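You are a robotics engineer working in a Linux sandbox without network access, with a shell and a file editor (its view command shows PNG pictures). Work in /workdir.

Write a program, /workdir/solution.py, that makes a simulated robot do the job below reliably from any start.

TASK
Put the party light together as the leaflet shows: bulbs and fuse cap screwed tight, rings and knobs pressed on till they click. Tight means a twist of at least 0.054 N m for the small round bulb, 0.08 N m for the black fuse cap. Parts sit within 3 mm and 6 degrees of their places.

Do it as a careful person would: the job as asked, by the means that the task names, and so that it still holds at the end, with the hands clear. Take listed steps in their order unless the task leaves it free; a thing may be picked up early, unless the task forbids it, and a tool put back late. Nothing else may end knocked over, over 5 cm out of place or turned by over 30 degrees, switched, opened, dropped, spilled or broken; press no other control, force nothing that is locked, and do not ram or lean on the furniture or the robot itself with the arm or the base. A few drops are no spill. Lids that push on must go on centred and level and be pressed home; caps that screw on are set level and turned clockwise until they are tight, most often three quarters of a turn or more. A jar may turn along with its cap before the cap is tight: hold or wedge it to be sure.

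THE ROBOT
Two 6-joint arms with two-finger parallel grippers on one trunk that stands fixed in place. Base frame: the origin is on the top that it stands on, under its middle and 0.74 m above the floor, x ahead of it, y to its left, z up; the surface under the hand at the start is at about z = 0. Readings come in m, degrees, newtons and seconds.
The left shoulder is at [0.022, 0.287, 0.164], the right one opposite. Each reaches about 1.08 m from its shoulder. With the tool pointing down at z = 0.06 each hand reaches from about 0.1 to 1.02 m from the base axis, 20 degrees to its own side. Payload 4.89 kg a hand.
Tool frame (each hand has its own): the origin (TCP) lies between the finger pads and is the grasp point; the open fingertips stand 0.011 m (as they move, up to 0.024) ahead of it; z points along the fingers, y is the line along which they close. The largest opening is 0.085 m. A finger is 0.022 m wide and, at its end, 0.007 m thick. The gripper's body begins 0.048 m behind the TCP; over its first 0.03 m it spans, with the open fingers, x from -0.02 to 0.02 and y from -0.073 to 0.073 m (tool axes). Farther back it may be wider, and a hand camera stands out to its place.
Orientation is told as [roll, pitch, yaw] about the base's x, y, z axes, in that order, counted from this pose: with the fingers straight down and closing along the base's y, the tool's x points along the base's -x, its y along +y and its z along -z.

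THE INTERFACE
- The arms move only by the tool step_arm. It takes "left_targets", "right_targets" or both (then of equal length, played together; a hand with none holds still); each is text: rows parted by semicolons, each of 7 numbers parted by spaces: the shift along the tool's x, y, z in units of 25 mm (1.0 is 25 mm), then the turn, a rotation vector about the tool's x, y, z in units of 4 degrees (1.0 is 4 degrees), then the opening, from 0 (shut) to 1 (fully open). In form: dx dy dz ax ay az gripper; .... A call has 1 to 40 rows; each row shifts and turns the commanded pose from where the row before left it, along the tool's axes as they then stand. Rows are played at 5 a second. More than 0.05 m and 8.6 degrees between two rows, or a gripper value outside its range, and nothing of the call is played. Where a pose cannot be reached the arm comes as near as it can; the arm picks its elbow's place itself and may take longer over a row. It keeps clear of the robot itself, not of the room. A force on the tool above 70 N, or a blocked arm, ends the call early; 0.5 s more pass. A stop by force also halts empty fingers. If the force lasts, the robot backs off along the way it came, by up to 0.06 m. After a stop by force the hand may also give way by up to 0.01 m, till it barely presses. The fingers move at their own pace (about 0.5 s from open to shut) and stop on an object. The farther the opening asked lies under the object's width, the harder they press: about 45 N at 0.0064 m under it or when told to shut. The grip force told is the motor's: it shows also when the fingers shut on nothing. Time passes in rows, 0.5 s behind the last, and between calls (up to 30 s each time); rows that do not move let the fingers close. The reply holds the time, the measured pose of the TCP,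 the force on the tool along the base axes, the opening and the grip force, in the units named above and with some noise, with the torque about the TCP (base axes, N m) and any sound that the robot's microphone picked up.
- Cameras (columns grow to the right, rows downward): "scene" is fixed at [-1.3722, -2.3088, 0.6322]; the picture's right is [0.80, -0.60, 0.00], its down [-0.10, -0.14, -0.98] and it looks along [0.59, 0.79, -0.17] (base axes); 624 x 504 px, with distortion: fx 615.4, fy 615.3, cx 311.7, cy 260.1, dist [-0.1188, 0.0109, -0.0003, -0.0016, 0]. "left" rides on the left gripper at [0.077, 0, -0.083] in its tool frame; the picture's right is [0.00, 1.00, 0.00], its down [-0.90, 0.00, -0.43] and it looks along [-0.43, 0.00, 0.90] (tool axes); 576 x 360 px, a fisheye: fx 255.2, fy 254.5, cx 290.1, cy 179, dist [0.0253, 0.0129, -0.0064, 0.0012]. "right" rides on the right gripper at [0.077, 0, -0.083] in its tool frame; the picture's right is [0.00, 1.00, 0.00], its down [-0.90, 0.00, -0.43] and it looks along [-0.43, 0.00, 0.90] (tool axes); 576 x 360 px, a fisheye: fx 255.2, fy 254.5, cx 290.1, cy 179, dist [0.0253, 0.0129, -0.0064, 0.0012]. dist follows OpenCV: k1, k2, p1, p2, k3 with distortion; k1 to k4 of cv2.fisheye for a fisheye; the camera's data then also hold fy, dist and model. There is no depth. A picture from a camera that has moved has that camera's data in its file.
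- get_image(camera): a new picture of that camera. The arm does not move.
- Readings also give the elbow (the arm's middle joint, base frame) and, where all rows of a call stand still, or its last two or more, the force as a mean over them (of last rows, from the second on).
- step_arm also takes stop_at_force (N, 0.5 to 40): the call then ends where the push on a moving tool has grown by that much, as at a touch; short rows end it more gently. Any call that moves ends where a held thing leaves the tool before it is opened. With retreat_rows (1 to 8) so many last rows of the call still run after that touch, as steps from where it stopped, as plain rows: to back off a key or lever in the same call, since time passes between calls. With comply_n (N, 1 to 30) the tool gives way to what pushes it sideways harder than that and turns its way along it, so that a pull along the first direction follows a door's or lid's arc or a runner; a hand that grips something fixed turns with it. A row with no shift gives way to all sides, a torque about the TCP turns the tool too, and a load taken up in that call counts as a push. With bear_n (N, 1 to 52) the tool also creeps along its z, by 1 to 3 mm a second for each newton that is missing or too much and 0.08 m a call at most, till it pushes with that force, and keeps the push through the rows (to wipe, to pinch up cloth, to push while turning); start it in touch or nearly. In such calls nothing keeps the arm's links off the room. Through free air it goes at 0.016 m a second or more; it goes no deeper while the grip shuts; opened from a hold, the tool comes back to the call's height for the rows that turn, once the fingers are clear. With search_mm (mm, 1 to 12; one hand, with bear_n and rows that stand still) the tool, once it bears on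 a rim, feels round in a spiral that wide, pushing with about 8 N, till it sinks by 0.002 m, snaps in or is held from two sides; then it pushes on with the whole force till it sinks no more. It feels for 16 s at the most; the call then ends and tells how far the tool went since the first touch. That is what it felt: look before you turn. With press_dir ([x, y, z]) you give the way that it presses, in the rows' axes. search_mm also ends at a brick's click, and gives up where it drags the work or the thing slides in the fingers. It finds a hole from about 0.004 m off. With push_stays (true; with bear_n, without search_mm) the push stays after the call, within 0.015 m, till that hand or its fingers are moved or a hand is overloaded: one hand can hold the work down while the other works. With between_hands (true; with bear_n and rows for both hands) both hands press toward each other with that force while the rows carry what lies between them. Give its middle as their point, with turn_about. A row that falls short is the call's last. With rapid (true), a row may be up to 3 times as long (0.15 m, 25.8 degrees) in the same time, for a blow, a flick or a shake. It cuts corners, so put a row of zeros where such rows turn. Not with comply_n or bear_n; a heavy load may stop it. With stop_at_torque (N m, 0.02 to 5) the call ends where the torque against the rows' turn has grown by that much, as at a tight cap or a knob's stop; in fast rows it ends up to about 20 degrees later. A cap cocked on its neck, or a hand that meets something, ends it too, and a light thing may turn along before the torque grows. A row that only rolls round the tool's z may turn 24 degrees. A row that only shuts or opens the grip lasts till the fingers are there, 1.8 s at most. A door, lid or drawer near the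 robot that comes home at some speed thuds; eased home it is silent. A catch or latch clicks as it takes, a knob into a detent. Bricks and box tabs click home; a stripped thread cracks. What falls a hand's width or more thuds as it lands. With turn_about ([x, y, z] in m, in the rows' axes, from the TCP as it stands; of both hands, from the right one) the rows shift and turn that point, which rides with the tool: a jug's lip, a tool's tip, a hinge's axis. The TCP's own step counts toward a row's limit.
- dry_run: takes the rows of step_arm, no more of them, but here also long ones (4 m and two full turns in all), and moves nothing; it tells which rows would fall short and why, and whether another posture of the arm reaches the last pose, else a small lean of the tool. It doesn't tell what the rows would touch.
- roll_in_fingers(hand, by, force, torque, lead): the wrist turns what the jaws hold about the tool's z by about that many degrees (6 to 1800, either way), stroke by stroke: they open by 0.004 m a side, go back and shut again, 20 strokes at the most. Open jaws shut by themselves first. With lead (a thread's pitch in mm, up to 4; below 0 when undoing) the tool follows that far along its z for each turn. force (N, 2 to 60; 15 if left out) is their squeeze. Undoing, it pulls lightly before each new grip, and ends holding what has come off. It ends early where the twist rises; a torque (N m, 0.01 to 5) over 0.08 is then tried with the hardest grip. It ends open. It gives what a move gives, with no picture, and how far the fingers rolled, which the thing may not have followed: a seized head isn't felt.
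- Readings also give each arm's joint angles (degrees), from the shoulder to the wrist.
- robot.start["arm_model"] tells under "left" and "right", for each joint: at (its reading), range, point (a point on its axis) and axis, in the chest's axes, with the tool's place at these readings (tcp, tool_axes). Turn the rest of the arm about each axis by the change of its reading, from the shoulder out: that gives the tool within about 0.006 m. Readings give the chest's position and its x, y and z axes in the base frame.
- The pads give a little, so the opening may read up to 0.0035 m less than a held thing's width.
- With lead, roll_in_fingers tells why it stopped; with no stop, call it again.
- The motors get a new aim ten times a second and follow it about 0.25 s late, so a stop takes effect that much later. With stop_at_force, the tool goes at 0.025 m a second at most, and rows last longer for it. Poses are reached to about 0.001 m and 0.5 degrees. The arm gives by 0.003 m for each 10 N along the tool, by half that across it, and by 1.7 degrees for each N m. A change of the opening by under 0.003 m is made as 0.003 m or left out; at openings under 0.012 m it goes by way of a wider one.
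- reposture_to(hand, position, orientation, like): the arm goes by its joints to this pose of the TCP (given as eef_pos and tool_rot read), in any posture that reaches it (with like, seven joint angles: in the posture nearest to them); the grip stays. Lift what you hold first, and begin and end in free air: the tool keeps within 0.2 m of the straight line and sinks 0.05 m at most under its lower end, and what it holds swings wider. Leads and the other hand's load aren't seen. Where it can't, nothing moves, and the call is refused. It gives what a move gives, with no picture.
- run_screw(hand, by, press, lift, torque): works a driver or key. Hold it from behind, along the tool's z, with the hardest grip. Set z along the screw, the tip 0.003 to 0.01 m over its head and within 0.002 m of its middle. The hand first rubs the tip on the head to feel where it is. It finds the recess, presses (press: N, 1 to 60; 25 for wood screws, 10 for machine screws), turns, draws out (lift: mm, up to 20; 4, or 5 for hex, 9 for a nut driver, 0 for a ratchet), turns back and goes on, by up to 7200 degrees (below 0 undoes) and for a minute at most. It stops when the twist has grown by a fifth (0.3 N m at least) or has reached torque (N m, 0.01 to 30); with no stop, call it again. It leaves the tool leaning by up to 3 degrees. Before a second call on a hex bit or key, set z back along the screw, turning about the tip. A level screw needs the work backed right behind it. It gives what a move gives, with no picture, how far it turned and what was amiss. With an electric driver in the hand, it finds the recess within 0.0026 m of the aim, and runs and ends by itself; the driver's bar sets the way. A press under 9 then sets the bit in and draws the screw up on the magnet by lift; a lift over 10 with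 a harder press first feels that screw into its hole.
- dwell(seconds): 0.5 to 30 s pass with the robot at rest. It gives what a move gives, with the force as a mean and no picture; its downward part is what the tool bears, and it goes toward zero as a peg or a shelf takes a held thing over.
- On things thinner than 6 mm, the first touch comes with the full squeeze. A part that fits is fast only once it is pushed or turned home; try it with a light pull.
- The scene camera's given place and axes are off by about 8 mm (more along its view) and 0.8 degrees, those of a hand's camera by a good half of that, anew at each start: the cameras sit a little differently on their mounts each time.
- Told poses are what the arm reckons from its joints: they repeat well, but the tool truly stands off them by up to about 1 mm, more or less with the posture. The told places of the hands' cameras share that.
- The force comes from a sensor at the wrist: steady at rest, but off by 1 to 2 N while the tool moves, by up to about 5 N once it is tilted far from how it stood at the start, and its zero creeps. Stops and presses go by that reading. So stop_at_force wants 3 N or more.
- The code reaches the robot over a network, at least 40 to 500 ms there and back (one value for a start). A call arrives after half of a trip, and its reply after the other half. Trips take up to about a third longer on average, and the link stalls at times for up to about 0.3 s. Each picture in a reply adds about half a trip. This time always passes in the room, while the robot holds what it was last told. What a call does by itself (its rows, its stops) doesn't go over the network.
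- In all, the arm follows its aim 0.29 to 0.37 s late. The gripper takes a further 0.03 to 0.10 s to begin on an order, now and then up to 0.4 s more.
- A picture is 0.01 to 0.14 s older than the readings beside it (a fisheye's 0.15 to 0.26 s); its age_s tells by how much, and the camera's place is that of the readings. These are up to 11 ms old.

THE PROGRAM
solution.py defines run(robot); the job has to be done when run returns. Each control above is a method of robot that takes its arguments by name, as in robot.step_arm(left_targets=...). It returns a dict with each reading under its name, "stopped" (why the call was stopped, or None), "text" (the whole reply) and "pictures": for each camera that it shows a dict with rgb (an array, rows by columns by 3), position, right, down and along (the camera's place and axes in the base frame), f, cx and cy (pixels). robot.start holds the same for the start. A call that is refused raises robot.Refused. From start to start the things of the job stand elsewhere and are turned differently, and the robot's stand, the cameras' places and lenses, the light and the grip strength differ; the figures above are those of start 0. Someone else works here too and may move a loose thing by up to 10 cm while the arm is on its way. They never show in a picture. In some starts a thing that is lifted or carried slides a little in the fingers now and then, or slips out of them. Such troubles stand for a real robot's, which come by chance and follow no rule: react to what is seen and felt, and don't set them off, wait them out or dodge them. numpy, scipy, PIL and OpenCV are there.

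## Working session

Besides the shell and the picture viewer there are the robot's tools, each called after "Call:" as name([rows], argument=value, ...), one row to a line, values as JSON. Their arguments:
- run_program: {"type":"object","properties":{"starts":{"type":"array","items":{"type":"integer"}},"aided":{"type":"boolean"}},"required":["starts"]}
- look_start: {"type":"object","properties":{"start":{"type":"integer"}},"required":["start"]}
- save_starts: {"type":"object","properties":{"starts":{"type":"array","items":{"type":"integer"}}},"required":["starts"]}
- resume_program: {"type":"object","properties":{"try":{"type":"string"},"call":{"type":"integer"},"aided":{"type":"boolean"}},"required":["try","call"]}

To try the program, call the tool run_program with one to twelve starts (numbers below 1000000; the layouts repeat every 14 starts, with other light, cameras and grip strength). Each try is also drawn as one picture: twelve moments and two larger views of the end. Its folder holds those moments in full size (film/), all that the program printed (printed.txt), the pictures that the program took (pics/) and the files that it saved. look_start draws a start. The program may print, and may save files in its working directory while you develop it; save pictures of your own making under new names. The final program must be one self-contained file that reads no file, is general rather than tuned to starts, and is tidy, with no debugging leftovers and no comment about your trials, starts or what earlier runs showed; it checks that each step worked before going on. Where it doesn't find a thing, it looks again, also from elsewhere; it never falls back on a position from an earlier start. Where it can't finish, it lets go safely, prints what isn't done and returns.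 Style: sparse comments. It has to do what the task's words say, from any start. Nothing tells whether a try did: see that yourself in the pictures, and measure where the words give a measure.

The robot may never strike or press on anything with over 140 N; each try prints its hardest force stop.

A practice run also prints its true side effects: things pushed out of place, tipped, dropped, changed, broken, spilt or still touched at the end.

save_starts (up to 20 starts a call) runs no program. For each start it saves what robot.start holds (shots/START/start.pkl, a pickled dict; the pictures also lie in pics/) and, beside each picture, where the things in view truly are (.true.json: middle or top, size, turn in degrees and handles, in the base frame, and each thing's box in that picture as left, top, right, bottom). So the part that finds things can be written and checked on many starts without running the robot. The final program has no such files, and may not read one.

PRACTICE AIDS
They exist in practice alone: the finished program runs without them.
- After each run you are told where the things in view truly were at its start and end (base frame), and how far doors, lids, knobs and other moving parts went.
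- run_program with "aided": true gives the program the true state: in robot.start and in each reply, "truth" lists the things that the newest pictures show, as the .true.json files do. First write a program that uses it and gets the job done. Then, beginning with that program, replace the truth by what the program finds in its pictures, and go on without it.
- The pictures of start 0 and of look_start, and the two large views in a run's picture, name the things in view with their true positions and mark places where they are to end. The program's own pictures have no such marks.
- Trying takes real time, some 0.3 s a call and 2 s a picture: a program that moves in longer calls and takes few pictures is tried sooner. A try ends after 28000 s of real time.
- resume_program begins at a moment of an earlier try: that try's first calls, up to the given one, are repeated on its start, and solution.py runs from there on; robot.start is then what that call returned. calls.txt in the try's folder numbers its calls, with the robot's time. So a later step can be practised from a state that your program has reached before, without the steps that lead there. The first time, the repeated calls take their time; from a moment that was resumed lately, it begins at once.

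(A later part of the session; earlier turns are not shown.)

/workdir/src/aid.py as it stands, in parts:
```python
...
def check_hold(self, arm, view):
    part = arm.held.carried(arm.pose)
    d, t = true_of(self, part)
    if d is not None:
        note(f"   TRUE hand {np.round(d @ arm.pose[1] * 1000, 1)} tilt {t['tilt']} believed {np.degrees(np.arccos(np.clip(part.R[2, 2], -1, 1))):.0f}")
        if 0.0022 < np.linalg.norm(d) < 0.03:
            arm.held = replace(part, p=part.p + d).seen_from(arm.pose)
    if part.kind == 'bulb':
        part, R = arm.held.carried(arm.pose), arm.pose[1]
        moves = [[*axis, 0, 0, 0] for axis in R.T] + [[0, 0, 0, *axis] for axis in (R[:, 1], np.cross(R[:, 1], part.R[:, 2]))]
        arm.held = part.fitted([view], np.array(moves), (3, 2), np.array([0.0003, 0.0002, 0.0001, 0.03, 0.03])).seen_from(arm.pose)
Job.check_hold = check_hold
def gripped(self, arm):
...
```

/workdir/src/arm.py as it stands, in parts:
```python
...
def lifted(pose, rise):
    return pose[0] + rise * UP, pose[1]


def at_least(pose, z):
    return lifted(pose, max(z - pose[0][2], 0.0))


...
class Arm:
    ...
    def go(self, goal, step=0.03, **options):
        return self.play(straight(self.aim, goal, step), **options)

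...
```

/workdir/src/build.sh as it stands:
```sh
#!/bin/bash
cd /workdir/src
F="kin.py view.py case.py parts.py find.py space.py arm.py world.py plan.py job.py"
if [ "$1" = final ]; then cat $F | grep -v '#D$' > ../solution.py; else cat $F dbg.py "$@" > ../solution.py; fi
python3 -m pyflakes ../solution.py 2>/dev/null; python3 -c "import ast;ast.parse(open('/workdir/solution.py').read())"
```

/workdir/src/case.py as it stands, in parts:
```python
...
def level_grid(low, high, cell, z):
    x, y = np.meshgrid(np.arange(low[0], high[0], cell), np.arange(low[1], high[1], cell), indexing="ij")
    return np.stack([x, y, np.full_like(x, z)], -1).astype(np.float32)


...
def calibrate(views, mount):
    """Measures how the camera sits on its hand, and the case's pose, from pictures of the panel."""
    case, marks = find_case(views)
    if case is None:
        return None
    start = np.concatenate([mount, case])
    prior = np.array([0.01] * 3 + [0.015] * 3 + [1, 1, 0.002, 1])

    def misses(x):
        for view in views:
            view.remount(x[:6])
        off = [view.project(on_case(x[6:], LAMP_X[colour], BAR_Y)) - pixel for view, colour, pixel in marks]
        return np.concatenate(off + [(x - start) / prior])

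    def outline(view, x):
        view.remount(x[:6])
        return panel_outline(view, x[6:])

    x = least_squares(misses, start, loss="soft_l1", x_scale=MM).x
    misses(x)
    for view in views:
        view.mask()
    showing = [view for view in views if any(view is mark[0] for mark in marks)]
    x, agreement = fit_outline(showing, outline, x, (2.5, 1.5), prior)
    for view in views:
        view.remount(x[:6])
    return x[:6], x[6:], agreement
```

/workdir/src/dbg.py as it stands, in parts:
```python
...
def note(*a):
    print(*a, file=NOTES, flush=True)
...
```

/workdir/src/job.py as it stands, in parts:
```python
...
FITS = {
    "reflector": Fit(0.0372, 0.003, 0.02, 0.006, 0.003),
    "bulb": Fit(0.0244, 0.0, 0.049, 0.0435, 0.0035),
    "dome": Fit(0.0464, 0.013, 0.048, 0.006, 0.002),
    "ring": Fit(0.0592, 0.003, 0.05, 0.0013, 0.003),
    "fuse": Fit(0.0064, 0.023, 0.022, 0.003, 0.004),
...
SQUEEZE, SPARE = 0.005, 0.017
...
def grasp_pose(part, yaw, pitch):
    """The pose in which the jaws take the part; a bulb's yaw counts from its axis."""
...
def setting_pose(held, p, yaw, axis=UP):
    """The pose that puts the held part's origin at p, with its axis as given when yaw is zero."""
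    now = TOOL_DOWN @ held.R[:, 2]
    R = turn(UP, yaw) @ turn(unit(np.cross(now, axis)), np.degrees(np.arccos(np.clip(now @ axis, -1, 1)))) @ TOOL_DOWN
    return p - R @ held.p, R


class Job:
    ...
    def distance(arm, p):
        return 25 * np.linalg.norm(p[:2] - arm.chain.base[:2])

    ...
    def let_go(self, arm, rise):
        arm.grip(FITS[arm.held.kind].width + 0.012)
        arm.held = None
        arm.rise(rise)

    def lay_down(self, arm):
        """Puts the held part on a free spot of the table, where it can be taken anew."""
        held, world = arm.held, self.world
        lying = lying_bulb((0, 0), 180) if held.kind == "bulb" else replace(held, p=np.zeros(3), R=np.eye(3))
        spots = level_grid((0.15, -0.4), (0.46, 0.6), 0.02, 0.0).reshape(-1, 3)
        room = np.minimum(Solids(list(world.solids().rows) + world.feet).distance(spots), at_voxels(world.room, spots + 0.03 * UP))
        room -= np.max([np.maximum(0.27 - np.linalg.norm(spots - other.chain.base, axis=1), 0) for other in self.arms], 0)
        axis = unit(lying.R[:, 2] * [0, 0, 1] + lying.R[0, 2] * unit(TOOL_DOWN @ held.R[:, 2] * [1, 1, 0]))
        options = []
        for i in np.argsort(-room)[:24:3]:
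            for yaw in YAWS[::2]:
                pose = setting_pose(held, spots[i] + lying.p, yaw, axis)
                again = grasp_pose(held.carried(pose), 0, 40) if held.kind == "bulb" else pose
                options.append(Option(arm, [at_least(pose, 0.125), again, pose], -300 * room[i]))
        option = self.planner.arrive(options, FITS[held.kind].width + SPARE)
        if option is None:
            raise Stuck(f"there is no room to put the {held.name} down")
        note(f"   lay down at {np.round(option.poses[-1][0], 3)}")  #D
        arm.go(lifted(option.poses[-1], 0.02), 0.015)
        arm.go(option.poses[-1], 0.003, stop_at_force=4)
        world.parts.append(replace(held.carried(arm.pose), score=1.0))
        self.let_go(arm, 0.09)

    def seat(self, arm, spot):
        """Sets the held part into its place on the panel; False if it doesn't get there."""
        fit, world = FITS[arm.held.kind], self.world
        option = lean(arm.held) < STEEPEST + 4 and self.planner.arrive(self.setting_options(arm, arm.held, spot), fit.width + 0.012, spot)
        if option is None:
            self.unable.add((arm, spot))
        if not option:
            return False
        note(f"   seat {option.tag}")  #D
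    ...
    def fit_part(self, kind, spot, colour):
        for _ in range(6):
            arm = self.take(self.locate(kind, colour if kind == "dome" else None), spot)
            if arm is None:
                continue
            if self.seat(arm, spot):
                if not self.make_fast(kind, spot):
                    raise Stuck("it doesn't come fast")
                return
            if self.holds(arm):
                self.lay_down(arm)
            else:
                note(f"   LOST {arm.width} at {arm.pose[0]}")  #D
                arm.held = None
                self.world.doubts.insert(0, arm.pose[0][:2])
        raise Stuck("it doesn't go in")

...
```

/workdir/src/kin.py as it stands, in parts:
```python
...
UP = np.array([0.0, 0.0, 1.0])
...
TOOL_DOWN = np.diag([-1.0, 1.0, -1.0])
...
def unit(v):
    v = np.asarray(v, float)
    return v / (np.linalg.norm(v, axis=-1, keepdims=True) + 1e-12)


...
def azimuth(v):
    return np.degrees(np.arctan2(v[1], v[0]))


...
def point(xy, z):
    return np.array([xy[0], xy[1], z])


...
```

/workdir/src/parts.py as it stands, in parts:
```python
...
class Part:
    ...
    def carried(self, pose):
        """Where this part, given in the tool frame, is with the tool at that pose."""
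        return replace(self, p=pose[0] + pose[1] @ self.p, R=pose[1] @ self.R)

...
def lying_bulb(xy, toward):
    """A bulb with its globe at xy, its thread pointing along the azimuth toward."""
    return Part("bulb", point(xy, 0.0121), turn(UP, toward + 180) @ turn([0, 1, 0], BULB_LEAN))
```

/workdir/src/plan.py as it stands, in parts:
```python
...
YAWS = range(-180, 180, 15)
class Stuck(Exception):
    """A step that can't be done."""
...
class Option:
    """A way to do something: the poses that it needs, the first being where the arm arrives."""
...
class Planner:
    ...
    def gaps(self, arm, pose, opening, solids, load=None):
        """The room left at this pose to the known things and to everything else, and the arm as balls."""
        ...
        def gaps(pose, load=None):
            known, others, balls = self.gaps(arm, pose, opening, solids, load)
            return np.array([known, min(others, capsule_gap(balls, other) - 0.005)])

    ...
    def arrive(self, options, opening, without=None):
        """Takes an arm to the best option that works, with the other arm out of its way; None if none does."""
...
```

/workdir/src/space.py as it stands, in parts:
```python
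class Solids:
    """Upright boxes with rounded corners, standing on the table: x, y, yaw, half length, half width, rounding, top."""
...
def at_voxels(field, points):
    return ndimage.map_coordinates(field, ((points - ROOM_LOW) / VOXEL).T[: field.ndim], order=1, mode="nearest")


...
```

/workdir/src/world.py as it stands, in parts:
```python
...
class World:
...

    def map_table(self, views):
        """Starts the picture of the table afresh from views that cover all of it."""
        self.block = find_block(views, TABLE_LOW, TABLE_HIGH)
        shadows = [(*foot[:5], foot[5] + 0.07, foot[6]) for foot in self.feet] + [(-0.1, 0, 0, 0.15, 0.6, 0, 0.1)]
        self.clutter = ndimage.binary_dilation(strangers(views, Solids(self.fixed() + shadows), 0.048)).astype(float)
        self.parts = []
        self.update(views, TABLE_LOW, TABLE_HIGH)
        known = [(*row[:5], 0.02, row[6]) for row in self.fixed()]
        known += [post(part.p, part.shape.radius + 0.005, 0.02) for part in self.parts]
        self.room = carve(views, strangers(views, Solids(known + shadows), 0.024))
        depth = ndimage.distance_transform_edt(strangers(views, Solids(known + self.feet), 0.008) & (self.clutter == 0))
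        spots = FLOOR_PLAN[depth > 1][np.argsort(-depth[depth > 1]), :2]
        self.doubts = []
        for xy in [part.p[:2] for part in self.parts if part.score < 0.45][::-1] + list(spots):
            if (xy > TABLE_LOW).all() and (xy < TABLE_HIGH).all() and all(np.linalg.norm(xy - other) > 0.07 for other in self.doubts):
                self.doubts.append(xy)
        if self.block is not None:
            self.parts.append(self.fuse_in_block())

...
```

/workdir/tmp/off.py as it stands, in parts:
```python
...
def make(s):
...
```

```bash
cd /workdir && python3 - <<'E'
s=open('/workdir/src/case.py').read()
s=s.replace("[1, 1, 0.002, 1]","[1, 1, 0.0001, 1]")
open('/workdir/src/case.py','w').write(s)
s=open('/workdir/src/job.py').read()
a=s.index("    def lay_down(self, arm):"); b=s.index("    def seat(self, arm, spot):")
s=s[:a]+'''    def lay_down(self, arm, taker):
        """Puts the held part on a free spot of the table, where the taker can take it anew."""
        held, world = arm.held, self.world
        opening, solids = FITS[held.kind].width + SPARE, world.solids()
        lying = lying_bulb((0, 0), 180) if held.kind == "bulb" else replace(held, p=np.zeros(3), R=np.eye(3))
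        axis = unit(lying.R[:, 2] * [0, 0, 1] + lying.R[0, 2] * unit(TOOL_DOWN @ held.R[:, 2] * [1, 1, 0]))
        options = []
        for spot, room in world.free_spots():
            for yaw in YAWS[::2]:
                pose = setting_pose(held, spot + lying.p, yaw, axis)
                again = grasp_pose(held.carried(pose), 0, 40) if held.kind == "bulb" else pose
                if min(self.planner.gaps(taker, again, opening, solids)[:2]) > 0.005:
                    cost = 20 * np.linalg.norm((spot - arm.aim[0])[:2]) - 400 * min(room, 0.07)
                    options.append(Option(arm, [at_least(pose, 0.125), pose], cost))
        option = self.planner.arrive(options, opening)
        if option is None:
            raise Stuck(f"there is no room to put the {held.name} down")
        note(f"   lay down at {np.round(option.poses[-1][0], 3)}")  #D
        arm.go(lifted(option.poses[-1], 0.02), 0.015)
        arm.go(option.poses[-1], 0.003, stop_at_force=4)
        left = held.carried(arm.pose)
        left = lying_bulb(left.p, azimuth(-left.R[:, 2])) if held.kind == "bulb" else replace(lying, p=point(left.p, 0))
        world.parts.append(replace(left, score=1.0))
        self.let_go(arm, 0.09)

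'''+s[b:]
s=s.replace("                self.lay_down(arm)\n            else:","                self.lay_down(arm, arm.other if (arm, spot) in self.unable else arm)\n            else:")
s=s.replace("                self.lay_down(arm)\n","                self.lay_down(arm, arm)\n")
open('/workdir/src/job.py','w').write(s)
s=open('/workdir/src/world.py').read()
s=s.replace('''    def map_table(self, views):''','''    def free_spots(self):
        """Places on the table with room around them, and how much."""
        spots = level_grid((0.15, -0.45), (0.5, 0.6), 0.02, 0.0).reshape(-1, 3)
        room = np.minimum(Solids(list(self.solids().rows) + self.feet).distance(spots), at_voxels(self.room, spots + 0.03 * UP))
        found = []
        for i in np.argsort(-room):
            if room[i] > 0.035 and all(np.linalg.norm(spots[i] - other) > 0.09 for other, _ in found):
                found.append((spots[i], room[i]))
        return found

    def map_table(self, views):''')
open('/workdir/src/world.py','w').write(s)
s=open('/workdir/src/aid.py').read()
a=s.index("    if part.kind == 'bulb':\n        part, R"); b=s.index("Job.check_hold")
s=s[:a]+s[b:]
open('/workdir/src/aid.py','w').write(s)
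E
src/build.sh aid.py; cd tmp; python3 - <<'E'
from off import *
job=make(0); print([(np.round(s[:2],2),round(r,3)) for s,r in job.world.free_spots()])
E
```

```text
[(array([0.23, 0.59], dtype=float32), np.float64(0.153)), (array([0.33, 0.59], dtype=float32), np.float64(0.144)), (array([ 0.49, -0.43], dtype=float32), np.float64(0.112)), (array([0.39, 0.51], dtype=float32), np.float64(0.097)), (array([ 0.49, -0.33], dtype=float32), np.float64(0.085)), (array([0.21, 0.49], dtype=float32), np.float64(0.085)), (array([ 0.33, -0.41], dtype=float32), np.float64(0.068)), (array([ 0.19, -0.15], dtype=float32), np.float64(0.067)), (array([0.43, 0.39], dtype=float32), np.float64(0.066)), (array([0.15, 0.27], dtype=float32), np.float64(0.066)), (array([0.47, 0.23], dtype=float32), np.float64(0.055)), (array([0.27, 0.35], dtype=float32), np.float64(0.054)), (array([ 0.15, -0.25], dtype=float32), np.float64(0.052)), (array([0.23, 0.15], dtype=float32), np.float64(0.051)), (array([0.45, 0.59], dtype=float32), np.float64(0.051)), (array([ 0.33, -0.31], dtype=float32), np.float64(0.049)), (array([ 0.45, -0.23], dtype=float32), np.float64(0.046)), (array([0.23, 0.01], dtype=float32), np.float64(0.043)), (array([0.37, 0.21], dtype=float32), np.float64(0.037))]
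```

Call:
run_program(starts=[112,113,114,115,117,119,124,125], aided=true)

```text
start 112: the program ran to its end; ended at 677 s after 394 calls; force stops 0; side effects: none; picture: runs/022_start112/film.png
truly, at the start (base frame, m): party light case middle [0.353, -0.007, 0.039], turned -91.0 degrees; lamp reflector middle [0.296, 0.43, 0.007], turned -86.0 degrees; red lamp dome middle [0.013, 0.198, 0.026], turned -86.0 degrees; lamp reflector middle [0.151, 0.114, 0.007], turned 126.0 degrees; yellow lamp dome middle [0.398, 0.278, 0.026], turned -11.0 degrees; lamp reflector middle [0.222, 0.222, 0.007], turned -121.0 degrees; green lamp dome middle [0.193, 0.348, 0.026], turned -37.0 degrees; lamp reflector middle [0.348, 0.359, 0.007], turned 133.0 degrees; blue lamp dome middle [0.311, 0.266, 0.026], turned 170.0 degrees; cartridge fuse middle [0.228, -0.436, 0.021], turned -90.0 degrees; small round bulb middle [0.218, -0.045, 0.01], turned -107.0 degrees; chrome dome ring middle [0.162, 0.036, 0.007], turned -94.0 degrees; small round bulb middle [0.348, -0.246, 0.01], turned -153.0 degrees; small round bulb middle [0.146, -0.526, 0.01], turned 56.0 degrees; chrome dome ring middle [0.358, -0.503, 0.007], turned -80.0 degrees; small round bulb middle [0.157, -0.326, 0.01], turned 144.0 degrees
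truly, at the end (base frame, m): party light case middle [0.353, -0.007, 0.039], turned -91.0 degrees; lamp reflector middle [0.377, -0.139, 0.071], turned 154.0 degrees; red lamp dome middle [0.013, 0.198, 0.026], turned -86.0 degrees; lamp reflector middle [0.383, 0.125, 0.071], turned -145.0 degrees; yellow lamp dome middle [0.398, 0.278, 0.026], turned -11.0 degrees; lamp reflector middle [0.381, 0.037, 0.071], turned -106.0 degrees; lamp reflector middle [0.379, -0.051, 0.071], turned 13.0 degrees; blue lamp dome middle [0.311, 0.266, 0.026], turned 170.0 degrees; cartridge fuse middle [0.228, -0.436, 0.021], turned -90.0 degrees; small round bulb middle [0.383, 0.125, 0.085], turned 166.0 degrees; chrome dome ring middle [0.162, 0.036, 0.007], turned -94.0 degrees; small round bulb middle [0.165, 0.202, 0.01], turned 147.0 degrees; chrome dome ring middle [0.043, -0.301, 0.007], turned 172.0 degrees; small round bulb middle [0.146, -0.526, 0.01], turned 56.0 degrees; chrome dome ring middle [0.358, -0.503, 0.007], turned -80.0 degrees; small round bulb middle [0.157, -0.326, 0.01], turned 144.0 degrees
Stopped: it doesn't go in. Not done: yellow bulb, green bulb, blue bulb, red dome, yellow dome, green dome, blue dome, red ring, yellow ring, green ring, blue ring, fuse, cap, knob, knob
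left 15 sim 677.4 real 723

start 113: the program ran to its end; ended at 1590 s after 699 calls; force stops 0; side effects: none; picture: runs/022_start113/film.png
truly, at the start (base frame, m): party light case middle [0.229, 0.139, 0.039], turned 1.0 degrees; lamp reflector middle [0.4, 0.588, 0.007], turned -132.0 degrees; red lamp dome middle [0.317, 0.35, 0.026], turned 106.0 degrees; lamp reflector middle [0.269, 0.494, 0.007], turned -24.0 degrees; yellow lamp dome middle [0.309, 0.646, 0.026], turned -16.0 degrees; lamp reflector middle [0.191, 0.386, 0.007], turned -3.0 degrees; green lamp dome middle [0.211, 0.565, 0.026], turned 100.0 degrees; lamp reflector middle [0.122, 0.314, 0.007], turned 150.0 degrees; blue lamp dome middle [0.403, 0.355, 0.026], turned -87.0 degrees; cartridge fuse middle [0.163, -0.259, 0.021], turned -94.0 degrees; small round bulb middle [0.406, -0.138, 0.01], turned 171.0 degrees; chrome dome ring middle [0.563, -0.234, 0.007], turned 164.0 degrees; small round bulb middle [0.413, -0.01, 0.01], turned -160.0 degrees; chrome dome ring middle [0.298, -0.33, 0.007], turned 1.0 degrees; small round bulb middle [0.592, -0.153, 0.01], turned 76.0 degrees; chrome dome ring middle [0.303, -0.073, 0.007], turned -164.0 degrees
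truly, at the end (base frame, m): party light case middle [0.228, 0.138, 0.039], turned 1.0 degrees; red lamp dome middle [0.097, 0.163, 0.09], turned -101.0 degrees; yellow lamp dome middle [0.184, 0.165, 0.09], turned -136.0 degrees; green lamp dome middle [0.272, 0.166, 0.09], turned 146.0 degrees; blue lamp dome middle [0.36, 0.168, 0.09], turned -117.0 degrees; chrome dome ring middle [0.096, 0.163, 0.065], turned -59.0 degrees; chrome dome ring middle [0.272, 0.166, 0.065], turned -32.0 degrees; chrome dome ring middle [0.36, 0.167, 0.065], turned -147.0 degrees; chrome dome ring middle [0.184, 0.165, 0.065], turned 161.0 degrees; cream control knob middle [0.169, 0.091, 0.069], turned 125.0 degrees; cream control knob middle [0.097, 0.09, 0.069], turned 103.0 degrees; black fuse cap middle [0.361, 0.094, 0.084], turned -94.0 degrees; insulating tape middle [0.6, -0.39, 0.01], turned -90.0 degrees
left 0 sim 1589.7 real 1871

start 114: the program ran to its end; ended at 1711 s after 809 calls; force stops 0; side effects: none; picture: runs/022_start114/film.png
truly, at the start (base frame, m): party light case middle [0.301, -0.058, 0.039], turned -89.0 degrees; lamp reflector middle [0.423, 0.404, 0.007], turned 143.0 degrees; red lamp dome middle [0.125, 0.229, 0.026], turned -58.0 degrees; lamp reflector middle [0.226, 0.237, 0.007], turned 55.0 degrees; yellow lamp dome middle [0.415, 0.266, 0.026], turned 65.0 degrees; lamp reflector middle [0.422, -0.01, 0.007], turned -8.0 degrees; green lamp dome middle [0.129, -0.014, 0.026], turned 174.0 degrees; lamp reflector middle [0.11, 0.074, 0.007], turned -20.0 degrees; blue lamp dome middle [0.261, 0.377, 0.026], turned -11.0 degrees; cartridge fuse middle [0.215, -0.478, 0.021], turned -87.0 degrees; small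 round bulb middle [0.419, -0.316, 0.01], turned 69.0 degrees; chrome dome ring middle [0.132, -0.567, 0.007], turned -52.0 degrees; small round bulb middle [0.352, -0.287, 0.01], turned 146.0 degrees; chrome dome ring middle [0.341, -0.381, 0.007], turned 12.0 degrees; small round bulb middle [0.56, -0.327, 0.01], turned -130.0 degrees; chrome dome ring middle [0.473, -0.556, 0.007], turned -178.0 degrees
truly, at the end (base frame, m): party light case middle [0.301, -0.058, 0.039], turned -89.0 degrees; red lamp dome middle [0.327, 0.074, 0.09], turned -58.0 degrees; yellow lamp dome middle [0.328, -0.014, 0.09], turned 95.0 degrees; green lamp dome middle [0.328, -0.101, 0.09], turned 115.0 degrees; blue lamp dome middle [0.33, -0.19, 0.09], turned -86.0 degrees; cartridge fuse middle [0.256, -0.191, 0.074], turned 141.0 degrees; chrome dome ring middle [0.326, 0.074, 0.065], turned 93.0 degrees; chrome dome ring middle [0.328, -0.102, 0.065], turned -12.0 degrees; chrome dome ring middle [0.329, -0.19, 0.065], turned -180.0 degrees; chrome dome ring middle [0.327, -0.014, 0.065], turned -139.0 degrees; cream control knob middle [0.253, 0.073, 0.069], turned 180.0 degrees; cream control knob middle [0.254, 0.001, 0.069], turned -59.0 degrees; black fuse cap middle [0.256, -0.191, 0.084], turned 26.0 degrees; bulb block middle [0.21, -0.379, 0.008], turned -87.0 degrees; insulating tape middle [0.6, -0.59, 0.01], turned -90.0 degrees; dish soap middle [0.65, -0.48, 0.113], turned -102.0 degrees
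left 0 sim 1710.5 real 2224

start 115: the program ran to its end; ended at 1594 s after 756 calls; force stops 0; side effects: none; picture: runs/022_start115/film.png
truly, at the start (base frame, m): party light case middle [0.328, 0.052, 0.039], turned -89.0 degrees; lamp reflector middle [0.235, 0.463, 0.007], turned -43.0 degrees; red lamp dome middle [0.178, 0.338, 0.026], turned 72.0 degrees; lamp reflector middle [0.144, 0.145, 0.007], turned 175.0 degrees; yellow lamp dome middle [0.35, 0.446, 0.026], turned -107.0 degrees; lamp reflector middle [0.163, 0.528, 0.007], turned -27.0 degrees; green lamp dome middle [0.056, 0.115, 0.026], turned -14.0 degrees; lamp reflector middle [0.291, 0.34, 0.007], turned -75.0 degrees; blue lamp dome middle [0.424, 0.315, 0.026], turned -101.0 degrees; cartridge fuse middle [0.218, -0.402, 0.021], turned -89.0 degrees; small round bulb middle [0.12, -0.065, 0.01], turned 77.0 degrees; chrome dome ring middle [0.446, -0.301, 0.007], turned -125.0 degrees; small round bulb middle [0.21, 0.156, 0.01], turned -37.0 degrees; chrome dome ring middle [0.271, -0.496, 0.007], turned -67.0 degrees; small round bulb middle [0.195, 0.04, 0.01], turned 108.0 degrees; chrome dome ring middle [0.389, -0.199, 0.007], turned -176.0 degrees
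truly, at the end (base frame, m): party light case middle [0.328, 0.052, 0.039], turned -90.0 degrees; red lamp dome middle [0.354, 0.183, 0.09], turned 28.0 degrees; yellow lamp dome middle [0.355, 0.096, 0.09], turned -106.0 degrees; green lamp dome middle [0.356, 0.008, 0.09], turned -43.0 degrees; blue lamp dome middle [0.356, -0.08, 0.09], turned -162.0 degrees; chrome dome ring middle [0.356, -0.08, 0.065], turned -95.0 degrees; chrome dome ring middle [0.355, 0.008, 0.065], turned -66.0 degrees; chrome dome ring middle [0.354, 0.184, 0.065], turned -146.0 degrees; chrome dome ring middle [0.354, 0.096, 0.065], turned -104.0 degrees; cream control knob middle [0.281, 0.111, 0.069], turned -133.0 degrees; cream control knob middle [0.281, 0.183, 0.069], turned 173.0 degrees; black fuse cap middle [0.283, -0.081, 0.084], turned -65.0 degrees; wire basket middle [0.6, 0.48, 0.075], turned -86.0 degrees
left 0 sim 1594.1 real 1856

start 117: the program ran to its end; ended at 2138 s after 916 calls; force stops 0; side effects: pressed on wally- with the arm or base; picture: runs/022_start117/film.png
truly, at the start (base frame, m): party light case middle [0.28, 0.13, 0.039], turned -90.0 degrees; lamp reflector middle [0.437, 0.265, 0.007], turned -152.0 degrees; red lamp dome middle [0.198, 0.539, 0.026], turned -125.0 degrees; yellow lamp dome middle [0.339, 0.424, 0.026], turned -147.0 degrees; lamp reflector middle [0.305, 0.557, 0.007], turned 101.0 degrees; green lamp dome middle [0.415, 0.666, 0.026], turned -145.0 degrees; lamp reflector middle [0.246, 0.66, 0.007], turned 172.0 degrees; blue lamp dome middle [0.426, 0.438, 0.026], turned 172.0 degrees; cartridge fuse middle [0.228, -0.33, 0.021], turned -94.0 degrees; small round bulb middle [0.356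, -0.336, 0.01], turned -93.0 degrees; chrome dome ring middle [0.121, -0.098, 0.007], turned 103.0 degrees; small round bulb middle [0.086, -0.007, 0.01], turned 113.0 degrees; chrome dome ring middle [0.346, -0.133, 0.007], turned -102.0 degrees; small round bulb middle [0.432, -0.31, 0.01], turned -114.0 degrees; chrome dome ring middle [0.095, 0.079, 0.007], turned -169.0 degrees; small round bulb middle [0.555, -0.225, 0.01], turned 9.0 degrees
truly, at the end (base frame, m): party light case middle [0.278, 0.131, 0.039], turned -91.0 degrees; red lamp dome middle [0.307, 0.263, 0.09], turned 119.0 degrees; yellow lamp dome middle [0.306, 0.174, 0.09], turned 120.0 degrees; green lamp dome middle [0.305, 0.087, 0.09], turned 124.0 degrees; blue lamp dome middle [0.304, -0.001, 0.09], turned 97.0 degrees; chrome dome ring middle [0.306, 0.175, 0.065], turned -78.0 degrees; chrome dome ring middle [0.305, 0.087, 0.065], turned -177.0 degrees; chrome dome ring middle [0.303, -0.001, 0.065], turned 161.0 degrees; chrome dome ring middle [0.307, 0.263, 0.065], turned -6.0 degrees; cream control knob middle [0.233, 0.192, 0.069], turned -139.0 degrees; cream control knob middle [0.234, 0.264, 0.069], turned -123.0 degrees; black fuse cap middle [0.23, 0.0, 0.084], turned 1.0 degrees; wire basket middle [0.6, 0.58, 0.075], turned -86.0 degrees
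left 0 sim 2137.8 real 2314

start 119: the program ran to its end; ended at 1661 s after 706 calls; force stops 0; side effects: none; picture: runs/022_start119/film.png
truly, at the start (base frame, m): party light case middle [0.281, 0.017, 0.039], turned 169.0 degrees; lamp reflector middle [0.195, 0.396, 0.007], turned 150.0 degrees; red lamp dome middle [0.365, 0.329, 0.026], turned 118.0 degrees; lamp reflector middle [0.186, 0.47, 0.007], turned -55.0 degrees; yellow lamp dome middle [0.374, 0.224, 0.026], turned 62.0 degrees; lamp reflector middle [0.217, 0.173, 0.007], turned 107.0 degrees; green lamp dome middle [0.427, 0.436, 0.026], turned 92.0 degrees; lamp reflector middle [0.445, 0.373, 0.007], turned -174.0 degrees; blue lamp dome middle [0.291, 0.225, 0.026], turned 20.0 degrees; cartridge fuse middle [0.223, -0.341, 0.021], turned -90.0 degrees; small round bulb middle [0.351, -0.499, 0.01], turned -112.0 degrees; chrome dome ring middle [0.508, -0.26, 0.007], turned -101.0 degrees; small round bulb middle [0.31, -0.173, 0.01], turned -51.0 degrees; chrome dome ring middle [0.249, -0.439, 0.007], turned -24.0 degrees; small round bulb middle [0.39, -0.385, 0.01], turned 2.0 degrees; chrome dome ring middle [0.034, -0.095, 0.007], turned 166.0 degrees
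truly, at the end (base frame, m): party light case middle [0.28, 0.015, 0.039], turned 169.0 degrees; red lamp dome middle [0.404, -0.037, 0.09], turned 73.0 degrees; yellow lamp dome middle [0.318, -0.019, 0.09], turned 33.0 degrees; green lamp dome middle [0.232, -0.003, 0.09], turned -58.0 degrees; blue lamp dome middle [0.145, 0.014, 0.09], turned -24.0 degrees; cartridge fuse middle [0.159, 0.087, 0.074], turned -152.0 degrees; chrome dome ring middle [0.404, -0.037, 0.065], turned -131.0 degrees; chrome dome ring middle [0.317, -0.02, 0.065], turned 96.0 degrees; chrome dome ring middle [0.231, -0.002, 0.065], turned -60.0 degrees; chrome dome ring middle [0.145, 0.015, 0.065], turned 6.0 degrees; cream control knob middle [0.348, 0.049, 0.069], turned 143.0 degrees; cream control knob middle [0.418, 0.034, 0.069], turned 107.0 degrees; black fuse cap middle [0.159, 0.087, 0.084], turned -105.0 degrees; wire basket middle [0.6, 0.48, 0.075], turned -86.0 degrees
left 0 sim 1660.6 real 1883

start 124: the program ran to its end; ended at 1683 s after 716 calls; force stops 0; side effects: none; picture: runs/022_start124/film.png
truly, at the start (base frame, m): party light case middle [0.296, 0.047, 0.039], turned -91.0 degrees; lamp reflector middle [0.339, 0.361, 0.007], turned 163.0 degrees; red lamp dome middle [0.273, 0.451, 0.026], turned -89.0 degrees; yellow lamp dome middle [0.468, 0.208, 0.026], turned -92.0 degrees; lamp reflector middle [0.193, 0.397, 0.007], turned 155.0 degrees; green lamp dome middle [0.174, 0.52, 0.026], turned 137.0 degrees; lamp reflector middle [0.154, 0.09, 0.007], turned -84.0 degrees; blue lamp dome middle [0.431, 0.468, 0.026], turned 11.0 degrees; cartridge fuse middle [0.223, -0.395, 0.021], turned -91.0 degrees; small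 round bulb middle [0.452, -0.008, 0.01], turned 88.0 degrees; chrome dome ring middle [0.361, -0.25, 0.007], turned -17.0 degrees; small round bulb middle [0.53, -0.326, 0.01], turned 5.0 degrees; chrome dome ring middle [0.448, -0.512, 0.007], turned -101.0 degrees; small round bulb middle [0.118, 0.026, 0.01], turned 14.0 degrees; chrome dome ring middle [0.496, -0.234, 0.007], turned 139.0 degrees; chrome dome ring middle [0.411, -0.334, 0.007], turned 179.0 degrees
truly, at the end (base frame, m): party light case middle [0.294, 0.048, 0.039], turned -91.0 degrees; red lamp dome middle [0.324, 0.179, 0.09], turned -89.0 degrees; yellow lamp dome middle [0.323, 0.092, 0.09], turned -61.0 degrees; lamp reflector middle [0.319, -0.084, 0.071], turned -56.0 degrees; green lamp dome middle [0.32, 0.004, 0.09], turned 47.0 degrees; blue lamp dome middle [0.151, -0.03, 0.024], turned -116.0 degrees; cartridge fuse middle [0.223, -0.395, 0.021], turned -91.0 degrees; chrome dome ring middle [0.361, -0.25, 0.007], turned -17.0 degrees; small round bulb middle [0.319, -0.084, 0.085], turned 51.0 degrees; chrome dome ring middle [0.448, -0.512, 0.007], turned -101.0 degrees; chrome dome ring middle [0.496, -0.234, 0.007], turned 139.0 degrees; chrome dome ring middle [0.411, -0.334, 0.007], turned 179.0 degrees; cream control knob middle [0.15, -0.2, 0.009], turned -27.0 degrees; cream control knob middle [0.426, -0.055, 0.009], turned 125.0 degrees; black fuse cap middle [0.321, -0.428, 0.012], turned 2.0 degrees; wire basket middle [0.601, 0.481, 0.075], turned -86.0 degrees
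Stopped: it doesn't go in. Not done: blue dome, red ring, yellow ring, green ring, blue ring, fuse, cap, knob, knob
left 9 sim 1682.9 real 2515

start 125: the program ran to its end; ended at 1160 s after 641 calls; force stops 0; side effects: none; picture: runs/022_start125/film.png
truly, at the start (base frame, m): party light case middle [0.305, 0.14, 0.039], turned -90.0 degrees; lamp reflector middle [0.294, 0.393, 0.007], turned -156.0 degrees; red lamp dome middle [0.149, 0.256, 0.026], turned 106.0 degrees; lamp reflector middle [0.176, 0.167, 0.007], turned -56.0 degrees; yellow lamp dome middle [0.372, 0.56, 0.026], turned 19.0 degrees; green lamp dome middle [0.305, 0.643, 0.026], turned -94.0 degrees; lamp reflector middle [0.388, 0.452, 0.007], turned 78.0 degrees; blue lamp dome middle [0.408, 0.372, 0.026], turned 150.0 degrees; cartridge fuse middle [0.278, -0.311, 0.021], turned -80.0 degrees; small round bulb middle [0.126, -0.192, 0.01], turned -142.0 degrees; chrome dome ring middle [0.519, -0.279, 0.007], turned -25.0 degrees; small round bulb middle [0.06, -0.099, 0.01], turned -72.0 degrees; chrome dome ring middle [0.377, -0.172, 0.007], turned -84.0 degrees; small round bulb middle [0.145, -0.039, 0.01], turned 135.0 degrees; chrome dome ring middle [0.149, 0.071, 0.007], turned -132.0 degrees; small round bulb middle [0.349, -0.267, 0.01], turned -147.0 degrees
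truly, at the end (base frame, m): party light case middle [0.306, 0.14, 0.039], turned -90.0 degrees; red lamp dome middle [0.333, 0.27, 0.09], turned 166.0 degrees; yellow lamp dome middle [0.334, 0.184, 0.09], turned -41.0 degrees; green lamp dome middle [0.333, 0.096, 0.09], turned 115.0 degrees; blue lamp dome middle [0.333, 0.008, 0.09], turned 90.0 degrees; cartridge fuse middle [0.278, -0.311, 0.021], turned -80.0 degrees; chrome dome ring middle [0.489, -0.309, 0.007], turned -41.0 degrees; chrome dome ring middle [0.377, -0.172, 0.007], turned -84.0 degrees; chrome dome ring middle [0.149, 0.071, 0.007], turned -132.0 degrees; chrome dome ring middle [0.453, -0.029, 0.007], turned -177.0 degrees; cream control knob middle [0.506, -0.198, 0.009], turned 163.0 degrees; cream control knob middle [0.182, -0.309, 0.009], turned 4.0 degrees; black fuse cap middle [0.406, -0.36, 0.012], turned 120.0 degrees; insulating tape middle [0.6, -0.39, 0.01], turned -90.0 degrees
Stopped: it doesn't go in. Not done: red ring, yellow ring, green ring, blue ring, fuse, cap, knob, knob
left 8 sim 1159.7 real 1280
```

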